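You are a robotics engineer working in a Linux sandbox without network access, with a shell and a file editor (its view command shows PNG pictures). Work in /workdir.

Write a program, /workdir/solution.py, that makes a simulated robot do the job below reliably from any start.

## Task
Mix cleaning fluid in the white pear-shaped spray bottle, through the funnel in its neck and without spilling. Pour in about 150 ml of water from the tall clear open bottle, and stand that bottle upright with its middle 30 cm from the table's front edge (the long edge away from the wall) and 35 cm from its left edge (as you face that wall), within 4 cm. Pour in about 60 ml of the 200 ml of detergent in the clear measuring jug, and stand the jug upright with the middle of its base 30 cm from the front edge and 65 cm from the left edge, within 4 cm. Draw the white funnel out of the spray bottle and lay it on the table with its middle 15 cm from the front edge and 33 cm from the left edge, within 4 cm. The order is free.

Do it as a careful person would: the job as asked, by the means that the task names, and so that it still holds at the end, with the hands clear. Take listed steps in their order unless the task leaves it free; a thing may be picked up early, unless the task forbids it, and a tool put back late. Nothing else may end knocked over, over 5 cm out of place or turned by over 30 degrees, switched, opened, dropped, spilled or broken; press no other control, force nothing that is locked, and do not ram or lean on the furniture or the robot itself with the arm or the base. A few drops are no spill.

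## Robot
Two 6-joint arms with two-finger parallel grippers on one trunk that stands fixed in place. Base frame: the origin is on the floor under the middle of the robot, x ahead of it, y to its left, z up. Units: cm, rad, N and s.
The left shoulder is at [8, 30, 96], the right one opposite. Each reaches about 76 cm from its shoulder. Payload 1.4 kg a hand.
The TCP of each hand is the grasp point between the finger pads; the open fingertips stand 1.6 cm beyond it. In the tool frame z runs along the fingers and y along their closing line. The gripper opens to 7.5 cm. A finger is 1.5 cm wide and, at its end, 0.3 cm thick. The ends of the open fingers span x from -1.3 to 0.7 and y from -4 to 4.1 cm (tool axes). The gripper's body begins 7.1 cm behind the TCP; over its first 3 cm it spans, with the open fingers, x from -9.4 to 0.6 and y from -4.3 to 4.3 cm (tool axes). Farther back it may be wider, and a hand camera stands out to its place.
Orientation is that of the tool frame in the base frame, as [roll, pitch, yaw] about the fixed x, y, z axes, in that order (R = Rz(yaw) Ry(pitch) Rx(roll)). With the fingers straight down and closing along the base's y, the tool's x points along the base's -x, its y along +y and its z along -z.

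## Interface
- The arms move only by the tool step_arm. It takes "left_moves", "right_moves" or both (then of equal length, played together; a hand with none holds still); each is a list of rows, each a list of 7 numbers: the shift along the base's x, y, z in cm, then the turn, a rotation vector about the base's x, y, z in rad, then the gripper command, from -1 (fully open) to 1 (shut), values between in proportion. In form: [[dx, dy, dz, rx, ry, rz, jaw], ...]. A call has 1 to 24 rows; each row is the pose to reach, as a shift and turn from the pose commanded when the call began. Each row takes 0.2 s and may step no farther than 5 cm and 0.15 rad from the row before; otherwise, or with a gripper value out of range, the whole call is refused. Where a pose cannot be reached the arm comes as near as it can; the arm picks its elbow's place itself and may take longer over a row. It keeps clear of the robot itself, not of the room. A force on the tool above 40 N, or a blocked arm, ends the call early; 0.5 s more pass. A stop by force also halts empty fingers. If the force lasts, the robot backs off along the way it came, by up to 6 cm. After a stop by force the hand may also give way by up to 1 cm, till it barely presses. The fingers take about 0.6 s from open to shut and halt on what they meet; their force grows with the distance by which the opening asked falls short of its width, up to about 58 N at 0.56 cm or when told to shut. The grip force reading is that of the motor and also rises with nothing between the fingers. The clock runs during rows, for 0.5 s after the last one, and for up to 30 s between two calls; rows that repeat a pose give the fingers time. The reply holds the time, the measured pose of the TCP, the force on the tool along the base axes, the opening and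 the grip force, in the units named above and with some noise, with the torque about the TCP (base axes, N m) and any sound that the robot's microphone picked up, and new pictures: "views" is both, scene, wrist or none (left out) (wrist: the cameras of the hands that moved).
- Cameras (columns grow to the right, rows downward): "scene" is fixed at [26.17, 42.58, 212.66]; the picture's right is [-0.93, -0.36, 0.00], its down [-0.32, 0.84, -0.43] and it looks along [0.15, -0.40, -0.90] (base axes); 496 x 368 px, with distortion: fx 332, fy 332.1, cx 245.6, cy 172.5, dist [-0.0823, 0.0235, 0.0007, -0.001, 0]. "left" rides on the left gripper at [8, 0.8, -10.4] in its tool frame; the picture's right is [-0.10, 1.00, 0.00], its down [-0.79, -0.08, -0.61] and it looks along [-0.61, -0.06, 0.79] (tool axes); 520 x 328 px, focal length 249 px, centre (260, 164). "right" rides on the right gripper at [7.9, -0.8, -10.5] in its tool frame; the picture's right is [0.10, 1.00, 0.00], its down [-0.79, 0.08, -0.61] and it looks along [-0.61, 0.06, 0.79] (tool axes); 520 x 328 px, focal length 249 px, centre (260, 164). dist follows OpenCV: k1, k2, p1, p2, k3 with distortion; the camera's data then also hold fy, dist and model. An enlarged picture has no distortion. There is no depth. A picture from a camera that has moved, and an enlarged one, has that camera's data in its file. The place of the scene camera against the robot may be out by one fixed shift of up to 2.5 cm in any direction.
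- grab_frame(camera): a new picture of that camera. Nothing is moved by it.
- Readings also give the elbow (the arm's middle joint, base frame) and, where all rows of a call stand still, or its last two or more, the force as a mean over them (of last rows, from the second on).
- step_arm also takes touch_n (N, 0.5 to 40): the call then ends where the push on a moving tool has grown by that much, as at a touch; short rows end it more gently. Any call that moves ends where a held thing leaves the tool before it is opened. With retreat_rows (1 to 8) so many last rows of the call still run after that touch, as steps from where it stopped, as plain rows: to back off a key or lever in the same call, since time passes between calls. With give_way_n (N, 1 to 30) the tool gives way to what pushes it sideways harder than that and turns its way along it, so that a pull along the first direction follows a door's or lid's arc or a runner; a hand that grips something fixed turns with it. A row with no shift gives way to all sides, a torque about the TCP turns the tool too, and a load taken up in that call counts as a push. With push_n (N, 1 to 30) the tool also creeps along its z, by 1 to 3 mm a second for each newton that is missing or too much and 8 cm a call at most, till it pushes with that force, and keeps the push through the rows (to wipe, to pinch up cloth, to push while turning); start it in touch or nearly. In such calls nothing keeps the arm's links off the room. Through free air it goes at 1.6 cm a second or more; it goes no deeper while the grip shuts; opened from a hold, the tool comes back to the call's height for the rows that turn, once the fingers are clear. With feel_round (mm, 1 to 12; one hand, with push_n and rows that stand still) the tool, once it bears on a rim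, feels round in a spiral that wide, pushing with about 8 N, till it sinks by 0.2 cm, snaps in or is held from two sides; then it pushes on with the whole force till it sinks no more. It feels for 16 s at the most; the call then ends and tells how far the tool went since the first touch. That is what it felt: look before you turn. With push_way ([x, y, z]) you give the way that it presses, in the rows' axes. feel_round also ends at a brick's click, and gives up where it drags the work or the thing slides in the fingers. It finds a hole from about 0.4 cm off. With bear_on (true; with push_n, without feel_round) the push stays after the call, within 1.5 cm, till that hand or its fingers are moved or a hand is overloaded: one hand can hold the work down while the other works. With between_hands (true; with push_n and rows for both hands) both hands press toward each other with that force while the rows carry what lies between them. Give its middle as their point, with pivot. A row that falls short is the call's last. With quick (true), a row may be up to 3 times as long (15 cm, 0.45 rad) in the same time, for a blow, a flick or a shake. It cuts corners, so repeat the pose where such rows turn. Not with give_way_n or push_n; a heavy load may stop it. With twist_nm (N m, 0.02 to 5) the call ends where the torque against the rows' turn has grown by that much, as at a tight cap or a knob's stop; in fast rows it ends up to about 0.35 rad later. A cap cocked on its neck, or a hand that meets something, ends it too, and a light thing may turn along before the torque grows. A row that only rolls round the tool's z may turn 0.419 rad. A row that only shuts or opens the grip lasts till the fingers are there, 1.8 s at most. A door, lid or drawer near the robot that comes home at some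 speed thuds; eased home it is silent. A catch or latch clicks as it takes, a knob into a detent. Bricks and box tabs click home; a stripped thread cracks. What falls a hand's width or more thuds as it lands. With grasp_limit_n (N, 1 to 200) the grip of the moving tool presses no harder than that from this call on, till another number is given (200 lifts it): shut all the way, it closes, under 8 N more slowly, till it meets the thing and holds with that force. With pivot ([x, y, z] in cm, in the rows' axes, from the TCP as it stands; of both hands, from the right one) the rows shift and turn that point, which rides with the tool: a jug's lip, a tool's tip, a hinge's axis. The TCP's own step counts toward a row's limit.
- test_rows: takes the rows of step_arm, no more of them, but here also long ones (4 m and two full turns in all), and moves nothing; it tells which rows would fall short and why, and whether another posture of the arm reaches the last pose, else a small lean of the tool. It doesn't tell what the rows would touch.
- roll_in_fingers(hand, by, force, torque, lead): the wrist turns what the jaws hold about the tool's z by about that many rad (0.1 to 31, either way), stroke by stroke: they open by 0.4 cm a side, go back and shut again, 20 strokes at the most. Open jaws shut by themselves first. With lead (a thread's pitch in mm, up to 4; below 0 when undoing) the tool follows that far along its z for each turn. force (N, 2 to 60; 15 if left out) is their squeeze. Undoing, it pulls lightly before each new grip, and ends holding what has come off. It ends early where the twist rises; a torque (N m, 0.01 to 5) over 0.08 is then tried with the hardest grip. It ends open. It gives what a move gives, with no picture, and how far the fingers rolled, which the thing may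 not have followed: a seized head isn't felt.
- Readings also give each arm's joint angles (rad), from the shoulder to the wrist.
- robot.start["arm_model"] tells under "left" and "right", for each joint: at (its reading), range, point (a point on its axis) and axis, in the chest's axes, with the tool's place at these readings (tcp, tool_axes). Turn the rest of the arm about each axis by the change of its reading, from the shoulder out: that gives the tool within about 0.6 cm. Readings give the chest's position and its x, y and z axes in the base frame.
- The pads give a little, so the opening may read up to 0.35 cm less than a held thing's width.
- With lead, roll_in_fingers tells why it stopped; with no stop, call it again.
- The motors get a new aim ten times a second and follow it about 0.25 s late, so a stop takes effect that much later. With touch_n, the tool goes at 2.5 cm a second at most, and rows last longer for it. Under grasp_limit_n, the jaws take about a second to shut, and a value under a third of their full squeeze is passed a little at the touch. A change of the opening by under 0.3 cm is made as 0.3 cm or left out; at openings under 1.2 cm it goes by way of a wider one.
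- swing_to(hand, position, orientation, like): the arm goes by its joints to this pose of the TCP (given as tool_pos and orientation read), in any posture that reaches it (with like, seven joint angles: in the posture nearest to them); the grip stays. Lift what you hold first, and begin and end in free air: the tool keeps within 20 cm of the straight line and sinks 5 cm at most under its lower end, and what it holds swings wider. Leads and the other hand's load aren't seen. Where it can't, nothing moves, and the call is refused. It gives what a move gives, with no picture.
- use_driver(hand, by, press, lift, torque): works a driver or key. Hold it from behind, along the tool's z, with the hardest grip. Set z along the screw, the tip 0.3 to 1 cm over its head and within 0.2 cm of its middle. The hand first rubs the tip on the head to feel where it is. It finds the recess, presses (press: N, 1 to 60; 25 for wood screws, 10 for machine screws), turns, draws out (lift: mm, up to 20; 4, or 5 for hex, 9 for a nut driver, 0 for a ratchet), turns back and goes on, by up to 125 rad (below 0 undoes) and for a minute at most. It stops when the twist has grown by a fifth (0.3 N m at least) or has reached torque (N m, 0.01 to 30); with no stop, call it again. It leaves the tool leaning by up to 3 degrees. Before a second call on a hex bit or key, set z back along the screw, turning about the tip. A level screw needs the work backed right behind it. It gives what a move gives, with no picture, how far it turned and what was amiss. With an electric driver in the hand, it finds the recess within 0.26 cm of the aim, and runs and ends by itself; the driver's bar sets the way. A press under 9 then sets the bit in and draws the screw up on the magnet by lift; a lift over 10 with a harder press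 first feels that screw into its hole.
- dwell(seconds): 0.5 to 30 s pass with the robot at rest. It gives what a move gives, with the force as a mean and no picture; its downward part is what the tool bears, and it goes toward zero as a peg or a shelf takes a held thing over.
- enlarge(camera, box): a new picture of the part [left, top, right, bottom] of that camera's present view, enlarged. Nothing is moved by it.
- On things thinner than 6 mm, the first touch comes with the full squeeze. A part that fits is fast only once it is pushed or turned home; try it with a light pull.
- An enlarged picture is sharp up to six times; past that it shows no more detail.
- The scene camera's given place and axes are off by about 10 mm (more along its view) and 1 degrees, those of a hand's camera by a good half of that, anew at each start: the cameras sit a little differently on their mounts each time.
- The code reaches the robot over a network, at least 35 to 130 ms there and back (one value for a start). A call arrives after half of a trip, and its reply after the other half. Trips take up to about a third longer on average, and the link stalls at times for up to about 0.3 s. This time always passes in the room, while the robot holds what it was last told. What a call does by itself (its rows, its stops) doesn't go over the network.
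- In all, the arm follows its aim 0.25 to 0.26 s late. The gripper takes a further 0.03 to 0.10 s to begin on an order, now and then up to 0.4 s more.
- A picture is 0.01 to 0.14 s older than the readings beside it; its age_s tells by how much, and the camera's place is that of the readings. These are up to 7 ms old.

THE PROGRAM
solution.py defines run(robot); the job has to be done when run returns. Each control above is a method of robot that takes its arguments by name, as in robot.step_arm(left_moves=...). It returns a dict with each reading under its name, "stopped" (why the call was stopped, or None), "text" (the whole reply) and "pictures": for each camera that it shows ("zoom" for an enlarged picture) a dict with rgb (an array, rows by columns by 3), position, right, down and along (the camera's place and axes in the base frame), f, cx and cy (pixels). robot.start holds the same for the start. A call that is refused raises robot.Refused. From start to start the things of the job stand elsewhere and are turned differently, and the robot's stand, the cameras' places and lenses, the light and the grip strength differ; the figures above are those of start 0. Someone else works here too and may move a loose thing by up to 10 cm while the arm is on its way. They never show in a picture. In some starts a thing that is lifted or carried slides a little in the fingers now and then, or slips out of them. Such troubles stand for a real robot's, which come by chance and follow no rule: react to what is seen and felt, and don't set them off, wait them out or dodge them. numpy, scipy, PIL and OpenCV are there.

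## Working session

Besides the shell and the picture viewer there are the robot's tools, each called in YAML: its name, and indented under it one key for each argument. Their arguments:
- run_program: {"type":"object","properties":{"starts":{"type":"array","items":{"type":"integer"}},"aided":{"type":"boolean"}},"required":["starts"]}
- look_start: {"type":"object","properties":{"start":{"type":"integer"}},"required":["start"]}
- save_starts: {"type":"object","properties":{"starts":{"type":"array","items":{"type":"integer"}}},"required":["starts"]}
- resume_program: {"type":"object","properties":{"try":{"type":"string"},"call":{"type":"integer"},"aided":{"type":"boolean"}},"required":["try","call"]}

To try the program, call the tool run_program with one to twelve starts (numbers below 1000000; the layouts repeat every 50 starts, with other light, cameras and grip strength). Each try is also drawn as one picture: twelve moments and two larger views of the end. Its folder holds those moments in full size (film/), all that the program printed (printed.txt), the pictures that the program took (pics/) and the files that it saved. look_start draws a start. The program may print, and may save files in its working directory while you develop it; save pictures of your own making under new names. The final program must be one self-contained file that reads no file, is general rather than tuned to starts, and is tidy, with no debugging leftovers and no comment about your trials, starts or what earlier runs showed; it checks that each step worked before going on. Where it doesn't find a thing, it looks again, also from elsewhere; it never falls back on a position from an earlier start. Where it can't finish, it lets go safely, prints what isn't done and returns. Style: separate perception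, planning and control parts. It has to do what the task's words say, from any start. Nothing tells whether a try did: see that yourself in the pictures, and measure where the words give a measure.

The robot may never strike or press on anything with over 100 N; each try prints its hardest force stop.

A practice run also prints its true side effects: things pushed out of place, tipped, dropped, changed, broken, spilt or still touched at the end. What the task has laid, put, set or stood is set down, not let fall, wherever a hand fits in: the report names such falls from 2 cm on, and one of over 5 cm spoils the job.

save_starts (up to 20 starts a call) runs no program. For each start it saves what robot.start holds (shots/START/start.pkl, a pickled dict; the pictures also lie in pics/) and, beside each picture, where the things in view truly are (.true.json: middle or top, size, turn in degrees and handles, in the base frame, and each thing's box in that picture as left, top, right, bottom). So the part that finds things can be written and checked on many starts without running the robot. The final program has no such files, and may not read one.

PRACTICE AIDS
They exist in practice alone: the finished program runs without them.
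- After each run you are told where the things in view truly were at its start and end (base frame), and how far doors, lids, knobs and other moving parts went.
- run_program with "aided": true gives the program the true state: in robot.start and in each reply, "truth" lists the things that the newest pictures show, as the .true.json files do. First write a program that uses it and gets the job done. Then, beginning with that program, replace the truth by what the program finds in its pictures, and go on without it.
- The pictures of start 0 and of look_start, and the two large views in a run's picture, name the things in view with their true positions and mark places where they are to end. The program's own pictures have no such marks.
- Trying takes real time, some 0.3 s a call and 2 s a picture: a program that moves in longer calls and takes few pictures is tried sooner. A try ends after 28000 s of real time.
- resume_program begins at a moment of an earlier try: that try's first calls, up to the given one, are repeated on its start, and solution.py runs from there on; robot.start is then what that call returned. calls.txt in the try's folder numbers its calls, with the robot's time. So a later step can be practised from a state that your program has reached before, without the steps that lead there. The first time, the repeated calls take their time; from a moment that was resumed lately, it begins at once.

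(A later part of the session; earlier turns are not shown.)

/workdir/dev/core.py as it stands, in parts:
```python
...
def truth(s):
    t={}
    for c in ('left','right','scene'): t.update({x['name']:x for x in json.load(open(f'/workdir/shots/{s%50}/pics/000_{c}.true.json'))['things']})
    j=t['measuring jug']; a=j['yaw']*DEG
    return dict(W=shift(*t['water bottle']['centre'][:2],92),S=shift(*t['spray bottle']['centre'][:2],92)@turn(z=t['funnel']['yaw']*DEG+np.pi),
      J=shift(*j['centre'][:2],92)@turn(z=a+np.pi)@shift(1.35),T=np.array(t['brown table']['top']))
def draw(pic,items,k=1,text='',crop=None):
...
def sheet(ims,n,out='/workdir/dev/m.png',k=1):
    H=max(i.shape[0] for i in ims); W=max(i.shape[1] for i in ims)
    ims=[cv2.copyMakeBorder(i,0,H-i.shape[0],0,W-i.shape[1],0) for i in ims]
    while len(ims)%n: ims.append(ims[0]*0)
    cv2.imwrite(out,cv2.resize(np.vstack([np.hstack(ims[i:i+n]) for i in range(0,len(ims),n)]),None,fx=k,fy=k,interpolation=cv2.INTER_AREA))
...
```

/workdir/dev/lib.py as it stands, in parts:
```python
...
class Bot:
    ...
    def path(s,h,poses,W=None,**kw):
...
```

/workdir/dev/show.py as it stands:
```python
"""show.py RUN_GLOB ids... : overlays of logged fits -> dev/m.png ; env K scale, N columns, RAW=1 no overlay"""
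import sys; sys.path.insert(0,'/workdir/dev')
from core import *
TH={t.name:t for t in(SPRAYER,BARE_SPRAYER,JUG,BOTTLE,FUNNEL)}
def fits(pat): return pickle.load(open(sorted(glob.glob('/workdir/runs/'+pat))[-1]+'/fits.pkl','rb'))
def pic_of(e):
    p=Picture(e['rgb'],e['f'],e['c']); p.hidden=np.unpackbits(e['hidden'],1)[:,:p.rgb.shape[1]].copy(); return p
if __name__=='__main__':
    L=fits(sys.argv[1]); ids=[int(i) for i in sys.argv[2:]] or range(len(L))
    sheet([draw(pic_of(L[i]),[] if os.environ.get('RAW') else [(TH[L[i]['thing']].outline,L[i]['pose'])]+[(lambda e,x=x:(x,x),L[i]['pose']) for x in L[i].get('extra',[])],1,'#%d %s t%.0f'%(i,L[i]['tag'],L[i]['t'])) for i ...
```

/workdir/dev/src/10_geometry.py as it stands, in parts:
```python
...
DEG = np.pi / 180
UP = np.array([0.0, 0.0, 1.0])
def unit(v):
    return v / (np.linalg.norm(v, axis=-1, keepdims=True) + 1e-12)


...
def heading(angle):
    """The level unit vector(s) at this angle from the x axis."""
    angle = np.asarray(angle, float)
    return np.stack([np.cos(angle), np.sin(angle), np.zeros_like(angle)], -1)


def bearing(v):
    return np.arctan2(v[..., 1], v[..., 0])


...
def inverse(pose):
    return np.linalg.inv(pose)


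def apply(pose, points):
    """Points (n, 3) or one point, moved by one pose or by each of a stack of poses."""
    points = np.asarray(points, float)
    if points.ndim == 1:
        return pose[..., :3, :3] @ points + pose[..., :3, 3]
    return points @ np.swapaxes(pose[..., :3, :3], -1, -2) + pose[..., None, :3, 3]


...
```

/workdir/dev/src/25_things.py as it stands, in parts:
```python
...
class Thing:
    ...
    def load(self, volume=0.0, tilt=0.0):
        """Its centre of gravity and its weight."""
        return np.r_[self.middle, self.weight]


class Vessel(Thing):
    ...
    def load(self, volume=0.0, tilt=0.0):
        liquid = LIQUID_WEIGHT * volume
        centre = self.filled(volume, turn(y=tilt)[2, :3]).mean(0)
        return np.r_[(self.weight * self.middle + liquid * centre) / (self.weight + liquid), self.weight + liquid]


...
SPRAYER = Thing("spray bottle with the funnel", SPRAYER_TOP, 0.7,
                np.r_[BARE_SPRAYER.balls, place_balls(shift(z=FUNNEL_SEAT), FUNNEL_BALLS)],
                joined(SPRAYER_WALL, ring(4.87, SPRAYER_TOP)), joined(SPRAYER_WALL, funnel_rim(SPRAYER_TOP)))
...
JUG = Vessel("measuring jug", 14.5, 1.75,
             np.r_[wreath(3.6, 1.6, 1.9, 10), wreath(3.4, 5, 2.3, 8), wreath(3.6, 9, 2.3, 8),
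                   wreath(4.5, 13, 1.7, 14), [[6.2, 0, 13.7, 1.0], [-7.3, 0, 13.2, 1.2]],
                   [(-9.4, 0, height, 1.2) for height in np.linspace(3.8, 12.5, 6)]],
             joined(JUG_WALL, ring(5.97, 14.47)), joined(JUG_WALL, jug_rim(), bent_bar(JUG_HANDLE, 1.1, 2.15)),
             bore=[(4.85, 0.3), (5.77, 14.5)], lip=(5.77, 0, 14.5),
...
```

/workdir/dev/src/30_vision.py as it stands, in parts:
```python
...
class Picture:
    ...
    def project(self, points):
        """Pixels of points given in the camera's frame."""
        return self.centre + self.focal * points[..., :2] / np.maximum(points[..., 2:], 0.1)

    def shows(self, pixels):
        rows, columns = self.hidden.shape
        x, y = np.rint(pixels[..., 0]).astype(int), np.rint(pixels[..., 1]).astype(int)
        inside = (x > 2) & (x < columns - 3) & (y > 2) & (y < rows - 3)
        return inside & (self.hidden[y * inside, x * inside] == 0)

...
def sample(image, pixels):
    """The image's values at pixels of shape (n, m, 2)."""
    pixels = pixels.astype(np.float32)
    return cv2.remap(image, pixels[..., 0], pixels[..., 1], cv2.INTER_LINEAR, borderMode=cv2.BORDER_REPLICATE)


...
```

View /workdir/dev/m.png

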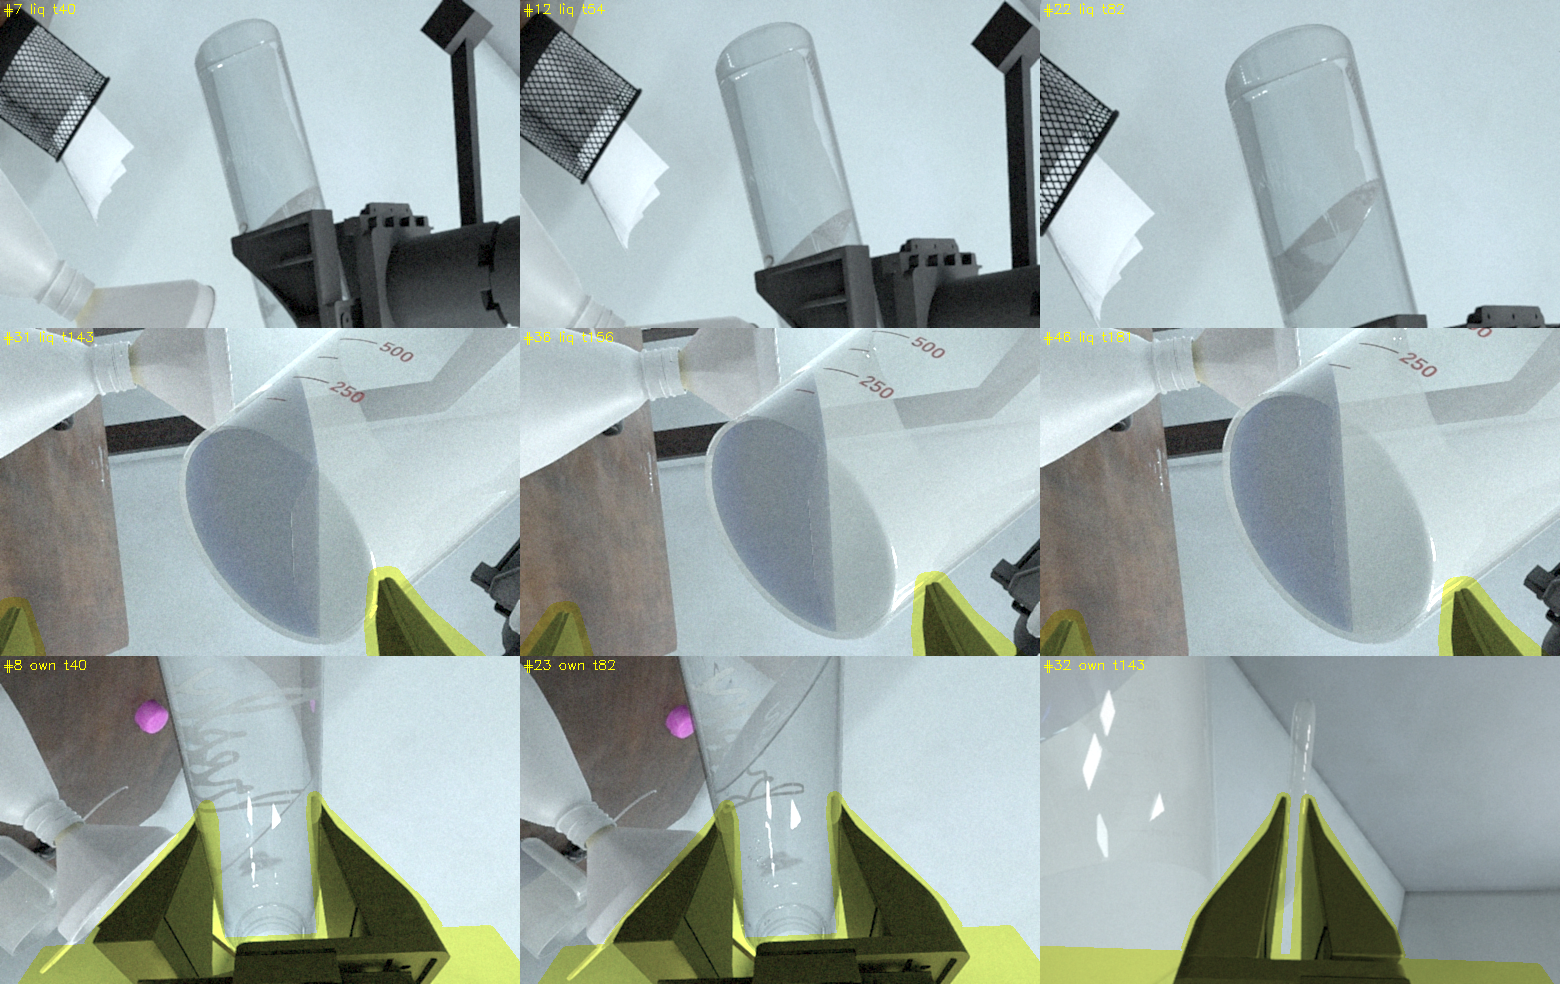

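```bash
cd /workdir && grep -v "weak scene" runs/014_start6/debug.txt | cut -c1-150 | grep -v "^  \+[~F]\|^    " | tail -32 | head -30; python - <<'P'
import sys; sys.path.insert(0,'dev')
from show import *
A=fits('014_start1'); B=fits('014_start6'); C=fits('014_start2'); D=fits('014_start5')
ims=[]
for L,i in ((A,26),(A,30),(A,33),(B,len(B)-1)):
    e=L[i]; ims.append(draw(pic_of(e),[(JUG.outline,e['pose'])],1.5,str(i)))
sheet(ims,2)
P
```

```text
 15.0 sight right water bottle #0 q0.74/0.74 surprise 3.63 bias [ 2.07 -0.65 -0.4 ] [-7.2  0.2 -0.6]
 18.2 sight right water bottle #1 q0.78/0.78 surprise 0.33 bias [ 2.09 -0.74 -0.26] [-7.9  0.9 -0.6]
 21.8 sight right water bottle #2 q0.73/0.73 surprise 0.46 bias [ 2.49 -0.76 -0.56] [-7.8  1.3 -0.6]
 24.1 sight right water bottle #3 q0.75/0.75 surprise 0.14 bias [ 2.52 -0.76 -0.64] [-8.   1.7 -0.6]
 29.6 shut right water bottle True 5.57 [ 57.   15.3 105.4] az41 pitch10 off [ 0.12  0.07 -0.11] [-0.1  0.1  0.4]
 32.4   move right [ 54.3  16.1 109.6] az42 pitch3 miss [ 0.17  0.22 -1.06] [-0.1  0.6  0.1] load [3.57]
 33.2 held water bottle by right #4 q0.58/0.58 slid 0.64 [-0.17  0.12  0.  ] [ 2.1  0.4 -0.1] tilt 2.1 true 1
 45.3   move right [ 57.1  -0.9 118.5] az-1 pitch16 miss [ 0.48  0.5  -1.  ] [-0.2  0.3  0.2] load [3.57]
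 45.3 sight left spray bottle #5 q0.73/0.83 surprise 1.30 bias [1.96 0.29 0.19] [-0.4 -2.  -0.4]
 45.3 held water bottle by left #6 q0.70/0.67 slid 0.57 [-0.18  0.12 -0.05] [ 1.9 -0.2 -0.1] tilt 45.6 true 47
 45.3 gauge pics 7 8 expected 300
 51.5   move right [ 57.3  -1.2 119.3] az8 pitch15 miss [ 0.24  0.29 -1.1 ] [-1.2  1.4  0.2] load [2.98]
 55.2 held water bottle by left #9 q0.69/0.48 slid 1.50 [ 0.49 -0.64 -0.04] [2.  4.3 0.1] tilt 76.4 true 81
 59.0 sight left spray bottle #10 q0.77/0.83 surprise 0.14 bias [1.88 0.45 0.12] [-0.4 -2.1 -0.5]
 59.0 held water bottle by left #11 q0.68/0.70 slid 0.17 [ 0.09  0.05 -0.05] [-0.2 -0.3  0. ] tilt 46.2 true 47
 59.0 gauge pics 12 13 expected 240
 65.4   move right [ 57.3  -1.1 119.5] az9 pitch15 miss [ 0.16  0.34 -1.59] [-1.8  1.7 -0. ] load [2.38]
 69.1 held water bottle by left #14 q0.69/0.50 slid 1.72 [ 0.49 -0.68  0.23] [2.6 5.3 0.2] tilt 77.5 true 83
 73.0 sight left spray bottle #15 q0.77/0.83 surprise 0.07 bias [1.88 0.42 0.11] [-0.5 -2.2 -0.5]
 73.0 held water bottle by left #16 q0.69/0.68 slid 0.11 [-0.04  0.04  0.07] [-0.   0.1 -0. ] tilt 45.2 true 46
 73.0 gauge pics 17 18 expected 180
 79.7   move right [ 57.4  -1.2 119.7] az9 pitch15 miss [ 0.12  0.42 -1.41] [-1.4  1.6  0.1] load [2.08]
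 83.4 held water bottle by left #19 q0.67/0.48 slid 2.21 [ 0.8  -0.84  0.08] [3.  6.4 0.3] tilt 78.5 true 85
 87.3 sight left spray bottle #20 q0.77/0.83 surprise 0.03 bias [1.86 0.43 0.13] [-0.5 -2.3 -0.5]
 87.3 held water bottle by left #21 q0.68/0.69 slid 0.14 [0.08 0.04 0.01] [ 0.  -0.2  0. ] tilt 45.9 true 47
 87.3 gauge pics 22 23 expected 150
 97.4 held water bottle by right #24 q0.57/0.57 slid 0.31 [ 0.1  -0.16  0.13] [0.1 0.7 0. ] tilt 0.3 true 2
105.0   scene: water bottle [ 29.35 -33.64] yaw -100 MOVED [-0.66  1.35  0.  ] [0. 0. 0.]
111.5 TROUBLE the right hand does not see the measuring jug #24 q0.57/0.57
111.5 Traceback (most recent call last):
```

View /workdir/dev/m.png

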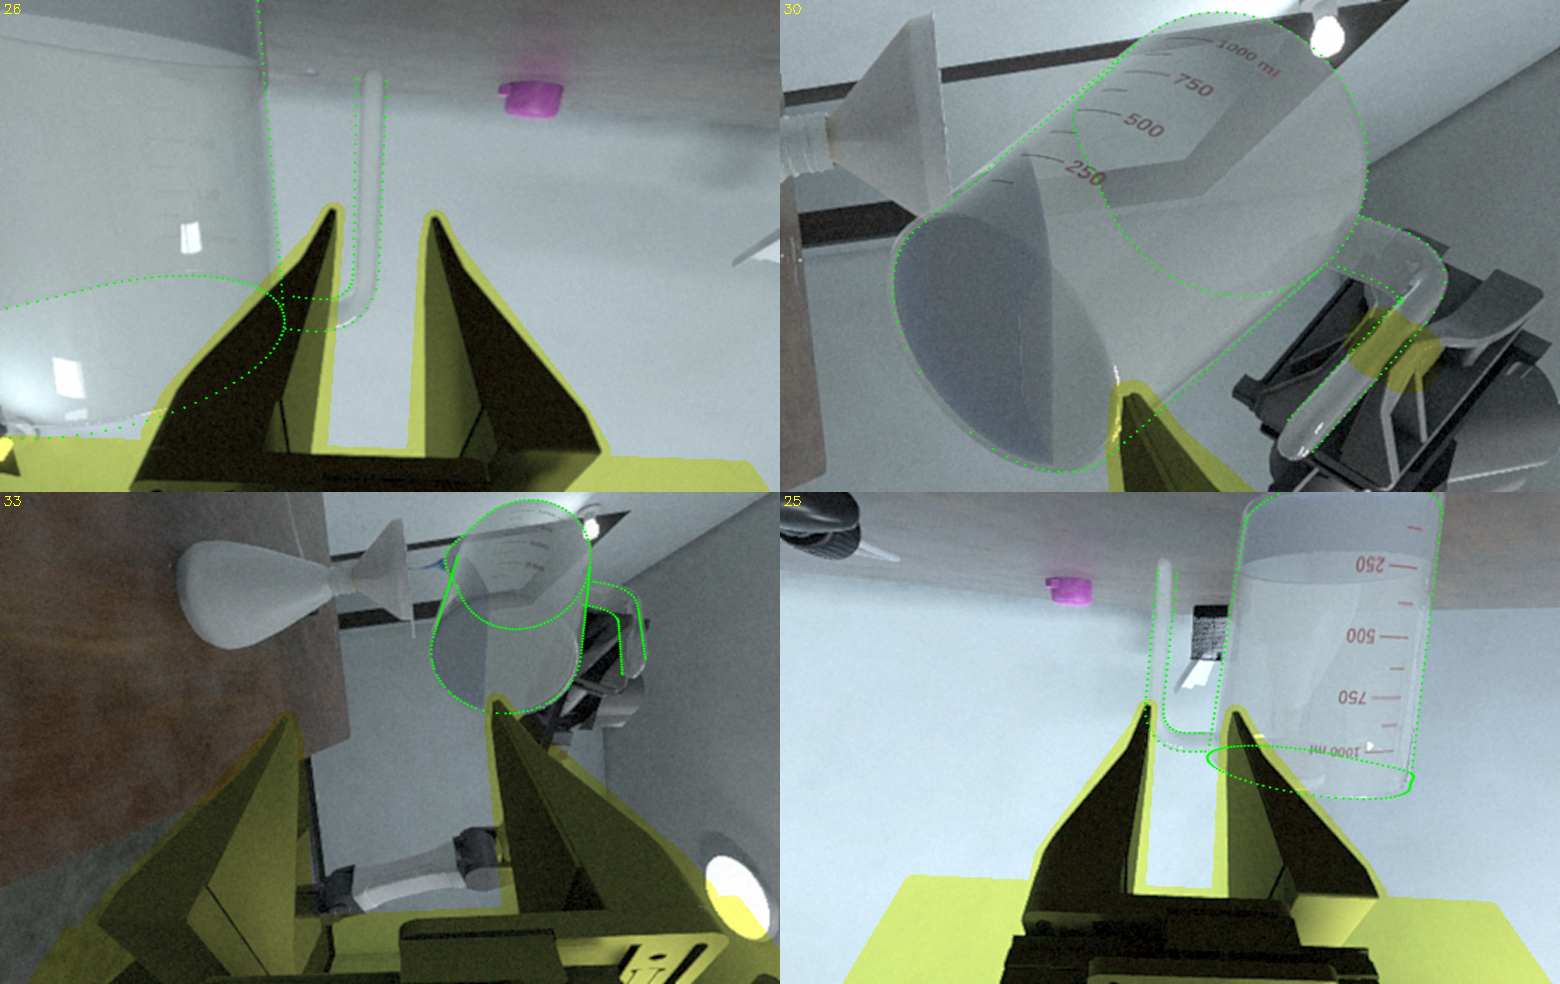

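```bash
cd /workdir && cat dev/jugfit.py; grep -h "gauge pics" runs/014_start{2,5,6}/debug.txt | tr '\n' ';'; python - <<'P'
import sys; sys.path.insert(0,'dev')
from show import *
A=fits('014_start1'); B=fits('014_start6'); C=fits('014_start2'); D=fits('014_start5')
ims=[]
for L in (C,D,B):
    ids=[i for i,e in enumerate(L) if e['tag']=='liq']
    for i in [ids[k] for k in (0,3,4,7) if k<len(ids)]:
        e=L[i]; ims.append(draw(pic_of(e),[],1,str(i)))
sheet(ims,4,k=.8)
P
```

```text
import sys; sys.path.insert(0,'/workdir/dev')
from show import *
from scipy.optimize import least_squares
class Fake:
    def __init__(s,st): s.start=pickle.load(open(f'/workdir/shots/{st}/start.pkl','rb'))
    def grab_frame(s,camera): return {'pictures':{camera:s.pic}}
V=[(pic_of(e),e['pose']) for e in fits('013*')[22:24]]
for s,L in logs('010*'):
    f=Fake(s); cam=HandCamera(f,'right')
    for e in L:
        f.pic=e['pic']
        if e['tag']=='cal' and e['cam']=='right': cam.calibrate()
        if e['tag'] in('hJ','J'):
            pic=cam.look(7.5) if e['tag']=='hJ' else P_(e['pic']); g=inverse(campose(e['pic']))@truth(s)['J']; m=apply(g,JUG.middle)
            x,q=fit(pic,JUG.outline,lambda x:nudge(x,m)@g,[1.5]*3+[3*DEG]*3)
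            if q>.5: V.append((pic,nudge(x,m)@g))
print(len(V))
def ol(a):
    xt,xb,zb,zt,th,w,r0,r1,rr=a
    H=[(-6.2,zt-.11),(xt+1.85,zt),(xt+1.15,zt-.14),(xt+.55,zt-.55),(xt+.14,zt-1.16),(xt,zt-1.88),(xb,3.4)]
    ang=np.linspace(-np.pi,np.pi,361)
    return joined(revolved([(0,0),(r0-.3,0),(r0,.35),(r1,14.2)]),curve((5.97+spout_bulge(ang))[:,None]*heading(ang)+rr*UP),bent_bar(H,th,w))
a=np.array([-9.6,-9.3,3.4,13.38,1.1,2.15,5.05,5.95,14.47])
def score(a,upd=False):
    o=ol(a); Q=[]
    for i,(pic,g) in enumerate(V):
        m=apply(g,JUG.middle); x,q=refine(pic,o,lambda x:nudge(x,m)@g,np.zeros(6),[1]*3+[3*DEG]*3,(4,2)); Q.append(agreement(pic,o,(nudge(x,m)@g)[None],1)[0])
        if upd: V[i]=pic,nudge(x,m)@g
    return np.mean(Q)
print(score(a,1))
for it in range(3):
    for k in(0,1,3,4,5,6,7,8):
        d=np.eye(9)[k]*.08; s0,s1,s2=score(a-d),score(a),score(a+d); a=a+d*np.clip((s2-s0)/max(2*(2*s1-s0-s2),1e-4),-1,1)
    print(a,score(a,1))
sheet([draw(p,[(ol(a),g)],1.5) for p,g in V[:2]],2)
 40.6 gauge pics 5 6 expected 300; 55.0 gauge pics 10 11 expected 240; 69.9 gauge pics 15 16 expected 180; 84.7 gauge pics 20 21 expected 150;170.9 gauge pics 32 33 expected 200;184.4 gauge pics 37 38 expected 176;197.2 gauge pics 42 43 expected 152;210.3 gauge pics 47 48 expected 140; 37.8 gauge pics 7 8 expected 300; 52.4 gauge pics 12 13 expected 240; 67.7 gauge pics 17 18 expected 180; 82.7 gauge pics 22 23 expected 150;168.3 gauge pics 38 39 expected 200;181.5 gauge pics 43 44 expected 176;194.4 gauge pics 48 49 expected 152;207.4 gauge pics 53 54 expected 140; 45.3 gauge pics 7 8 expected 300; 59.0 gauge pics 12 13 expected 240; 73.0 gauge pics 17 18 expected 180; 87.3 gauge pics 22 23 expected 150;
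```

View /workdir/dev/m.png

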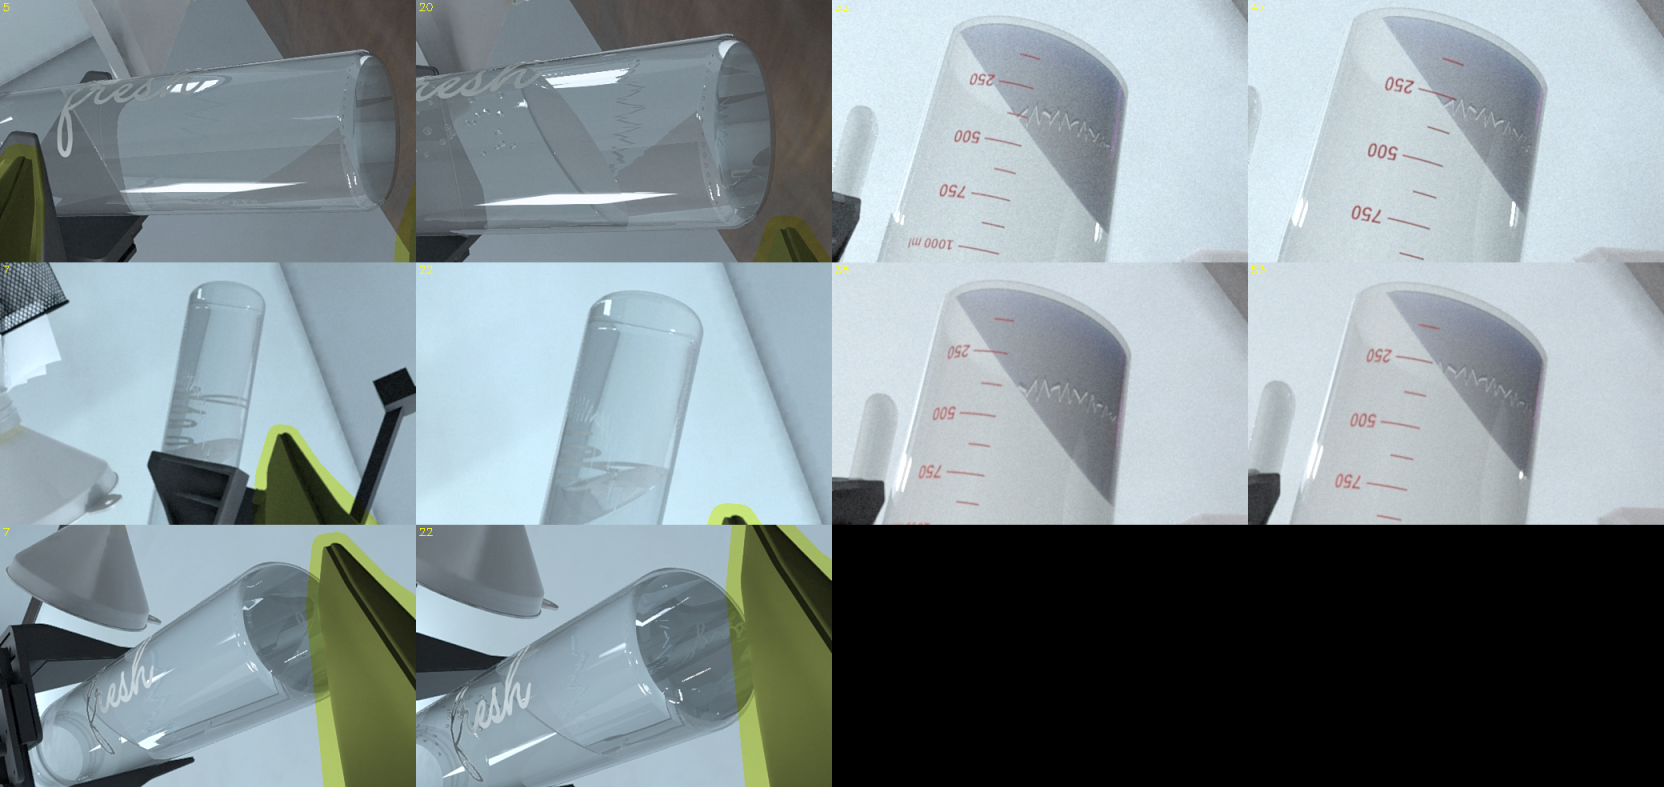

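```bash
cd /workdir && python - <<'P'
import sys; sys.path.insert(0,'dev')
from show import *
ims=[]
for r in ('013_start0','014_start1','014_start2','014_start5','014_start6'):
    L=fits(r); B=[i for i,e in enumerate(L) if e['thing']=='water bottle' and e['tag'] in('left','right')]
    side=L[B[0]]['tag']; own=[i for i in B if L[i]['tag']==side]; held=[i for i in own if 'place' in L[i]]
    o=[i for i,e in enumerate(L) if e['thing']=='water bottle' and e['tag']=='own'] or [0]*4
    for i in (own[0],held[0]-1,held[0],held[-1],o[0],o[3]):
        im=draw(pic_of(L[i]),[],1,'')[:300,130:390].copy(); cv2.putText(im,r[-1]+'#%d'%i,(3,13),0,.45,(0,255,255)); ims.append(im)
sheet(ims,6)
P
```

```text
(no output)
```

View /workdir/dev/m.png

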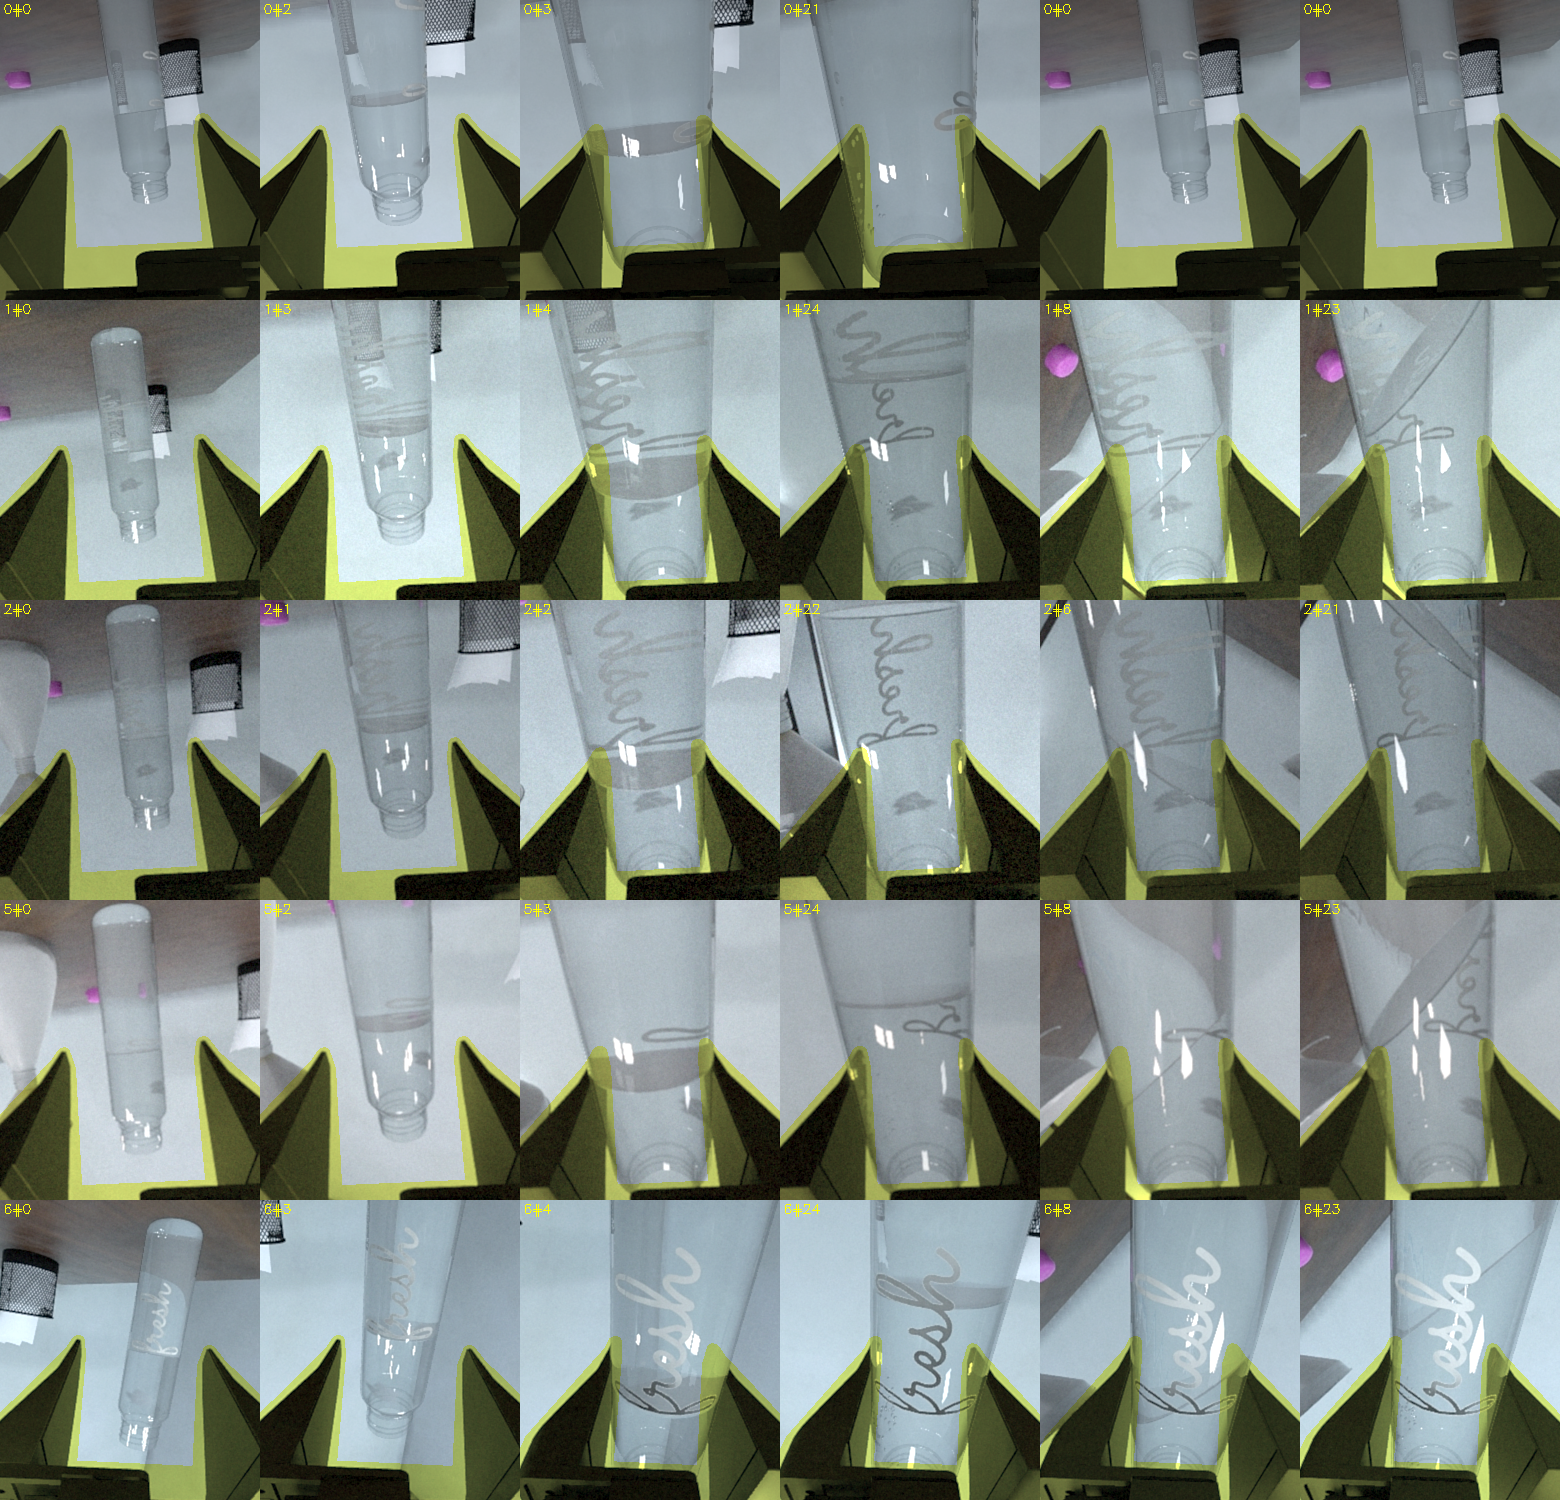

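```bash
cd /workdir && cat > dev/g1.py <<'P'
import sys; sys.path.insert(0,'/workdir/dev')
from show import *
def unwrap(pic,view,up,R=2.8):
    eye=inverse(view)[:3,3]; a=bearing(eye)+np.linspace(-62,62,62)*DEG
    h=np.arange(18,4,-0.04); xy=R*heading(a)
    z=h[:,None]-(xy@up/up[2])[None]
    P=xy[None]+z[...,None]*UP
    px=pic.project(apply(view,P.reshape(-1,3))).reshape(len(h),len(a),2)
    return h,sample(pic.rgb,px),pic.shows(px)
if __name__=='__main__':
  ims=[]
  for r in ('013_start0','014_start1','014_start2','014_start5','014_start6'):
    L=fits(r); B=[i for i,e in enumerate(L) if e['thing']=='water bottle']; side=L[B[0]]['tag']
    for i in B:
        e=L[i]
        if e['tag'] in(side,'own') and 'place' in e:
            h,im,ok=unwrap(pic_of(e),e['pose'],e['place'][2,:3]); m=np.median(im[ok])
            im=np.clip((im/m-1)*350+150,0,255).astype('u1')[:,:,::-1].copy(); im[~ok]=0
            for k in range(5,18): cv2.line(im,(0,int((18-k)/.04)),(3+4*(k%5==0),int((18-k)/.04)),(0,255,255))
            cv2.putText(im,r[-1]+'#%d'%i,(3,13),0,.4,(0,255,255)); ims.append(cv2.resize(im,None,fx=1.8,fy=1.3))
  sheet(ims,13)
P
python dev/g1.py
```

```text
(no output)
```

View /workdir/dev/m.png

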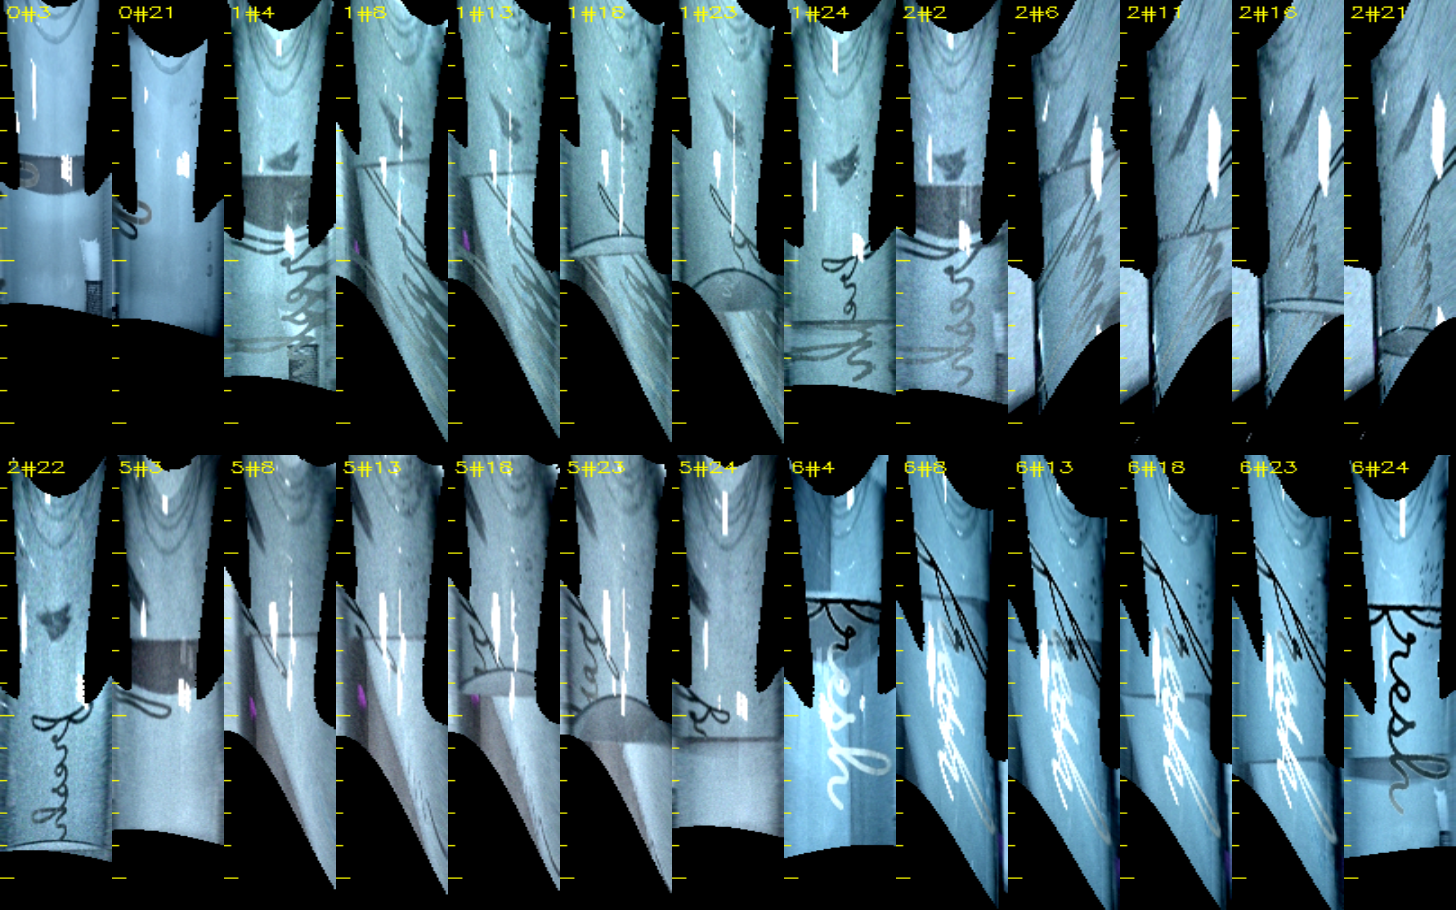

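```bash
cd /workdir && for s in 2 5; do echo == $s; grep -v "weak scene\|gauge pics" runs/014_start$s/debug.txt | cut -c1-150 | grep -v "^  \+[~F]\|^    " | awk '$1>93' | grep -v "by left\|left hand does not"; done; grep -c weak runs/014*/debug.txt
```

```text
== 2
101.5   move left [ 65.2   8.8 106.7] az-50 pitch11 miss [-0.27 -0.12  1.05] [-0.3 -0.7 -0.1] load [2.08]
108.4   scene: water bottle [ 30.53 -35.39] yaw 40 MOVED [ 0.53 -0.4   0.  ] [0. 0. 0.]
116.9 sight right measuring ju #23 q0.52/0.52 surprise 1.14 bias [ 0.34 -1.   -0.6 ] [ 2.9  0.1 -0.2]
120.7 sight right measuring ju #24 q0.50/0.50 surprise 0.33 bias [ 0.5  -0.89 -0.51] [ 3.  -0.3 -0.2]
126.4 shut right measuring jug True 0.6 [ 56.3 -28.8 105.5] az-34 pitch34 off [-0.16 -0.16  0.29] [-0.2 -0.   0.3]
129.3 TROUBLE the right hand does not see the measuring jug #24 q0.50/0.50
134.7 TROUBLE the right hand does not see the measuring jug #25 q0.43/0.43
143.2   scene: measuring jug [ 18.27 -76.54] yaw 60 MOVED [-0.73  0.23  0.  ] [0.  0.  0.2]
147.5 sight right measuring ju #27 q0.61/0.61 surprise 0.28 bias [ 0.33 -0.7  -0.62] [ 2.9 -1.3  0.2]
151.1 sight right measuring ju #28 q0.59/0.59 surprise 0.37 bias [ 0.15 -0.48 -0.77] [ 3.1 -0.8 -0.1]
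156.8 shut right measuring jug True 0.96 [ 48.2 -41.6 101. ] az-28 pitch19 off [ 0.25 -0.24  0.29] [-0.9 -0.9  0.1]
159.6 TROUBLE the right hand does not see the measuring jug #28 q0.59/0.59
170.9 sight left spray bottle #30 q0.67/0.73 surprise 0.38 bias [ 0.11 -1.24  0.16] [ 0.8 -1.5 -0.4]
177.3   move right [ 57.7 -14.  130.6] az-11 pitch-14 miss [-0.28 -0.53  0.69] [ 0.6 -0.5 -0.2] load [3.49]
184.4 sight left spray bottle #35 q0.66/0.66 surprise 0.27 bias [ 0.29 -1.31  0.67] [ 0.9 -0.7 -0.4]
190.1   move right [ 56.9 -14.1 130.8] az-11 pitch-14 miss [-0.4  -0.41  0.84] [ 0.8 -0.7  0. ] load [3.25]
197.2 sight left spray bottle #40 q0.61/0.67 surprise 0.19 bias [-0.   -1.33  0.57] [ 0.8 -1.4 -0.5]
202.9   move right [ 57.3 -14.  130.9] az-11 pitch-14 miss [-0.54 -0.58  0.94] [ 0.8 -0.8 -0.4] load [3.13]
210.3 sight left spray bottle #45 q0.69/0.68 surprise 0.15 bias [ 0.29 -1.39  0.7 ] [ 0.7 -1.  -0.5]
221.3   move right [ 62.8 -30.5 106. ] az6 pitch16 miss [0.04 0.28 1.32] [-0.1 -1.6 -0.2] load [3.13]
221.3 held measuring jug by right #49 q0.56/0.56 slid 3.36 [-0.49 -1.69 -0.59] [-1.2  1.2 -5.8] tilt 0.8 true 2
223.3   move right [ 64.6 -30.7 103.4] az0 pitch15 miss [-0.01 -0.08  1.53] [-0.5 -1.8  0.3] load [3.13]
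230.4   scene: measuring jug [ 29.86 -66.09] yaw 97 MOVED [-0.15 -1.09  0.  ] [ 0.   0.  -2.4]
230.4 TROUBLE no arm has room to draw the funnel #49 q0.56/0.56
230.4 Traceback (most recent call last):
<run_path>.Trouble: no arm has room to draw the funnel
== 5
110.8 sight right measuring ju #27 q0.61/0.61 surprise 0.82 bias [ 1.62 -1.59  0.28] [2.9 1.2 0.2]
114.8 sight right measuring ju #28 q0.56/0.56 surprise 0.61 bias [ 1.29 -1.75  0.2 ] [2.  1.4 0.3]
118.2 sight right measuring ju #29 q0.53/0.53 surprise 0.25 bias [ 1.16 -1.88  0.22] [1.9 1.6 0.4]
122.1 shut right measuring jug True 0.77 [ 56.7 -27.4 105.2] az43 pitch34 off [ 0.12 -0.15  0.05] [-0.7 -0.5  0.2]
124.9 held measuring jug by right #30 q0.57/0.57 slid 1.36 [-0.39 -0.55 -0.34] [-1.6 -1.2  4.7] tilt 3.2 true 2
129.7 held measuring jug by right #31 q0.54/0.54 slid 0.71 [-0.14  0.28 -0.07] [-0.3  0.1  2.5] tilt 0.3 true 1
134.9   move right [ 51.1 -26.8 104.6] az-16 pitch32 miss [0.45 0.17 0.77] [ 0.6 -2.  -0.1] load [0.]
137.9   scene: measuring jug [ 24.14 -65.94] yaw 119 MOVED [1.64 1.25 0.  ] [ 0.   0.  -0.6]
141.8 sight right measuring ju #32 q0.59/0.59 surprise 1.30 bias [ 1.87 -1.    0.08] [2.6 1.4 0.2]
145.5 sight right measuring ju #33 q0.57/0.57 surprise 0.50 bias [ 1.72 -1.32 -0.41] [ 3.   0.8 -0.4]
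148.5 sight right measuring ju #34 q0.57/0.57 surprise 0.07 bias [ 1.64 -1.37 -0.37] [ 3.1  0.7 -0.8]
153.6 shut right measuring jug True 0.98 [ 60.7 -30.2 100.7] az30 pitch20 off [ 0.07 -0.1   0.02] [ 0.  -0.8  0. ]
157.5 TROUBLE the right hand does not see the measuring jug #34 q0.57/0.57
168.3 sight left spray bottle #36 q0.66/0.69 surprise 0.85 bias [ 2.61 -1.1  -0.35] [2.4 0.2 0.1]
181.5 sight left spray bottle #41 q0.68/0.74 surprise 0.12 bias [ 2.7  -1.12 -0.38] [ 2.5  0.4 -0. ]
194.4 sight left spray bottle #46 q0.69/0.73 surprise 0.08 bias [ 2.72 -1.14 -0.4 ] [ 2.6  0.6 -0.1]
207.4 sight left spray bottle #51 q0.71/0.75 surprise 0.07 bias [ 2.73 -1.14 -0.42] [ 2.7  0.6 -0.2]
218.6 held measuring jug by right #55 q0.54/0.54 slid 2.71 [ 0.1  -1.82 -0.03] [-1.5  0.9 -3. ] tilt 1.8 true 1
220.5   move right [ 60.4 -29.2 102.8] az0 pitch19 miss [ 0.05 -0.08  1.19] [ 0.  -1.5  0.2] load [3.13]
227.7   scene: measuring jug [ 30.86 -65.  ] yaw 95 MOVED [0.86 0.   0.  ] [ 0.   0.  -4.2]
232.1 sight right spray bottle #56 q0.64/0.64 surprise 0.73 bias [ 1.31 -1.33 -0.39] [ 2.1  1.2 -0.7]
236.1 sight right spray bottle #57 q0.69/0.69 surprise 0.27 bias [ 1.61 -1.27 -0.44] [ 2.2  2.5 -0.6]
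241.7 shut right funnel True 0.73 [ 49.5  -7.  114.4] az20 pitch25 off [-0.13 -0.69  0.72] [-2.6  0.6  0.2]
244.4 held funnel by right #58 q0.77/0.77 slid 1.60 [-0.11  0.54 -0.52] [-7.3 -7.4  5. ] tilt 10.1 true 10
252.1 held funnel by right #59 q0.77/0.77 slid 0.33 [-0.28 -0.22 -0.05] [-1.   0.4  3.6] tilt 64.9 true 66
runs/014_start1/debug.txt:0
runs/014_start2/debug.txt:0
runs/014_start5/debug.txt:3
runs/014_start6/debug.txt:0
```

```bash
cd /workdir && grep -h "jug by left" runs/014_start[25]/debug.txt | cut -c1-150; python - <<'P'
import sys; sys.path.insert(0,'dev')
from show import *
for s in (1,2,5,6):
    L=fits('014_start%d'%s); S=truth(s)['S']
    for i,e in enumerate(L):
        if e['tag']=='liq' and e['true'] and e['expected'] in(300,200):
            sp=[x for x in L[:i] if x['thing']==SPRAYER.name and x['tag']!='scene'][-1]
            cam=e['place']@inverse(e['pose']); spw=cam@sp['pose']
            c=(-1.35,0,7.2) if 'jug' in e['thing'] else (0,0,11.4)
            d=apply(e['place'],c)-apply(spw,22.3*UP)-(np.array(e['true']['centre'])-apply(S,22.3*UP))
            print(s,i,e['thing'],'err',d,'view dir',unit(apply(e['place'],c)-cam[:3,3]),'dist %.0f'%np.linalg.norm(apply(e['pose'],c)),'eye',cam[:3,3],e['true'].get('yaw'),(bearing(-e['place'][:3,0])/DEG).round())
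P
```

```text
170.9 held measuring jug by left #31 q0.58/0.56 slid 2.81 [0.85 2.39 0.91] [ 0.3 -2.7 -6.5] tilt 47.3 true 47
181.1 held measuring jug by left #34 q0.49/0.54 slid 1.09 [-0.74  0.21  0.31] [ 1.6 -0.9  1.5] tilt 72.3 true 72
184.4 held measuring jug by left #36 q0.57/0.53 slid 0.79 [-0.39  0.62 -0.18] [-0.1 -0.3  0.2] tilt 45.5 true 46
193.9 held measuring jug by left #39 q0.50/0.53 slid 0.77 [-0.31 -0.01  0.58] [ 1.4 -0.4  0.6] tilt 73.0 true 73
197.2 held measuring jug by left #41 q0.58/0.53 slid 0.39 [ 0.12 -0.31 -0.09] [0.6 0.1 0.4] tilt 45.4 true 46
206.7 held measuring jug by left #44 q0.52/0.53 slid 1.01 [-0.26 -0.06  0.53] [-3.2 -0.3  0.7] tilt 72.2 true 73
210.3 held measuring jug by left #46 q0.58/0.55 slid 1.29 [-0.09  0.48  0.13] [-4.4  0.3  1.8] tilt 43.9 true 44
168.3 held measuring jug by left #37 q0.58/0.60 slid 2.96 [0.41 2.77 0.38] [ 1.5 -2.1 -5.7] tilt 46.5 true 47
178.2 held measuring jug by left #40 q0.58/0.64 slid 1.03 [-0.01  0.78 -0.14] [ 1.4 -0.9  0.3] tilt 71.8 true 72
181.5 held measuring jug by left #42 q0.59/0.63 slid 0.55 [-0.28  0.35 -0.24] [ 0.1 -0.3 -1. ] tilt 45.3 true 46
191.0 held measuring jug by left #45 q0.61/0.64 slid 1.14 [0.26 0.61 0.17] [ 1.1 -0.5  1.3] tilt 72.4 true 73
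194.4 held measuring jug by left #47 q0.61/0.63 slid 0.07 [-0.01  0.06  0.03] [-0.1  0.1 -0.1] tilt 44.7 true 45
203.8 held measuring jug by left #50 q0.61/0.64 slid 1.18 [0.28 0.59 0.18] [ 1.2 -0.6  1.4] tilt 73.3 true 74
207.4 held measuring jug by left #52 q0.60/0.64 slid 0.04 [-0.01 -0.01  0.03] [-0.1  0.   0. ] tilt 44.8 true 46
1 7 water bottle err [0.13 0.04 0.01] view dir [0.82 0.51 0.28] dist 44 eye [ 19.04  -9.75 104.45] 33.0 59.0
1 31 measuring jug err [ 0.15 -0.64  0.18] view dir [ 0.15 -0.97  0.21] dist 31 eye [ 39.26  39.1  114.5 ] 144.0 143.0
2 5 water bottle err [ 0.36  1.   -0.16] view dir [ 0.34  0.94 -0.04] dist 34 eye [ 39.06 -42.66 118.21] 37.0 -125.0
2 32 measuring jug err [ 0.93 -0.21  0.01] view dir [ 0.89 -0.43  0.15] dist 45 eye [ 24.23   0.51 113.89] -91.0 -93.0
5 7 water bottle err [-0.01 -0.06 -0.03] view dir [0.75 0.6  0.27] dist 45 eye [ 13.75 -17.18 104.42] 120.0 59.0
5 38 measuring jug err [ 1.18 -0.21  0.1 ] view dir [ 0.89 -0.44  0.15] dist 41 eye [ 14.6    0.48 114.33] -76.0 -76.0
6 7 water bottle err [ 0.37 -0.28  0.06] view dir [ 0.54 -0.78  0.31] dist 38 eye [ 38.42  29.88 103.86] -100.0 67.0
```

```bash
cd /workdir && python - <<'P'
import sys; sys.path.insert(0,'dev')
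from show import *
print([x for x in json.load(open('shots/0/pics/000_scene.true.json'))['things'] if x['name'] in('measuring jug','water bottle','funnel')])
L=fits('014_start5'); A=fits('014_start1')
sheet([draw(pic_of(e),[(JUG.outline,e['pose'])] if k else [],1.6) for e,k in ((L[37],1),(L[37],0),(L[50],1),(A[31],1))],2)
P
```

```text
[{'name': 'water bottle', 'centre': [56.7, 21.1, 103.4], 'size': [5.8, 5.8, 22.9], 'yaw': -176.0, 'tilt': 0, 'foot_top_z': [92.0, 114.9], 'box': [181, 210, 207, 243]}, {'name': 'measuring jug', 'centre': [51.1, -31.1, 99.2], 'size': [17.3, 12.0, 14.5], 'yaw': -97.0, 'tilt': 0, 'foot_top_z': [92.0, 106.5], 'handles': [[50.2, -39.0, 100.0]], 'box': [246, 94, 278, 140]}, {'name': 'funnel', 'centre': [56.3, -3.3, 109.4], 'size': [11.5, 9.6, 9.7], 'yaw': 94.0, 'tilt': 0, 'foot_top_z': [104.6, 114.3], 'box': [206, 137, 236, 168]}]
```

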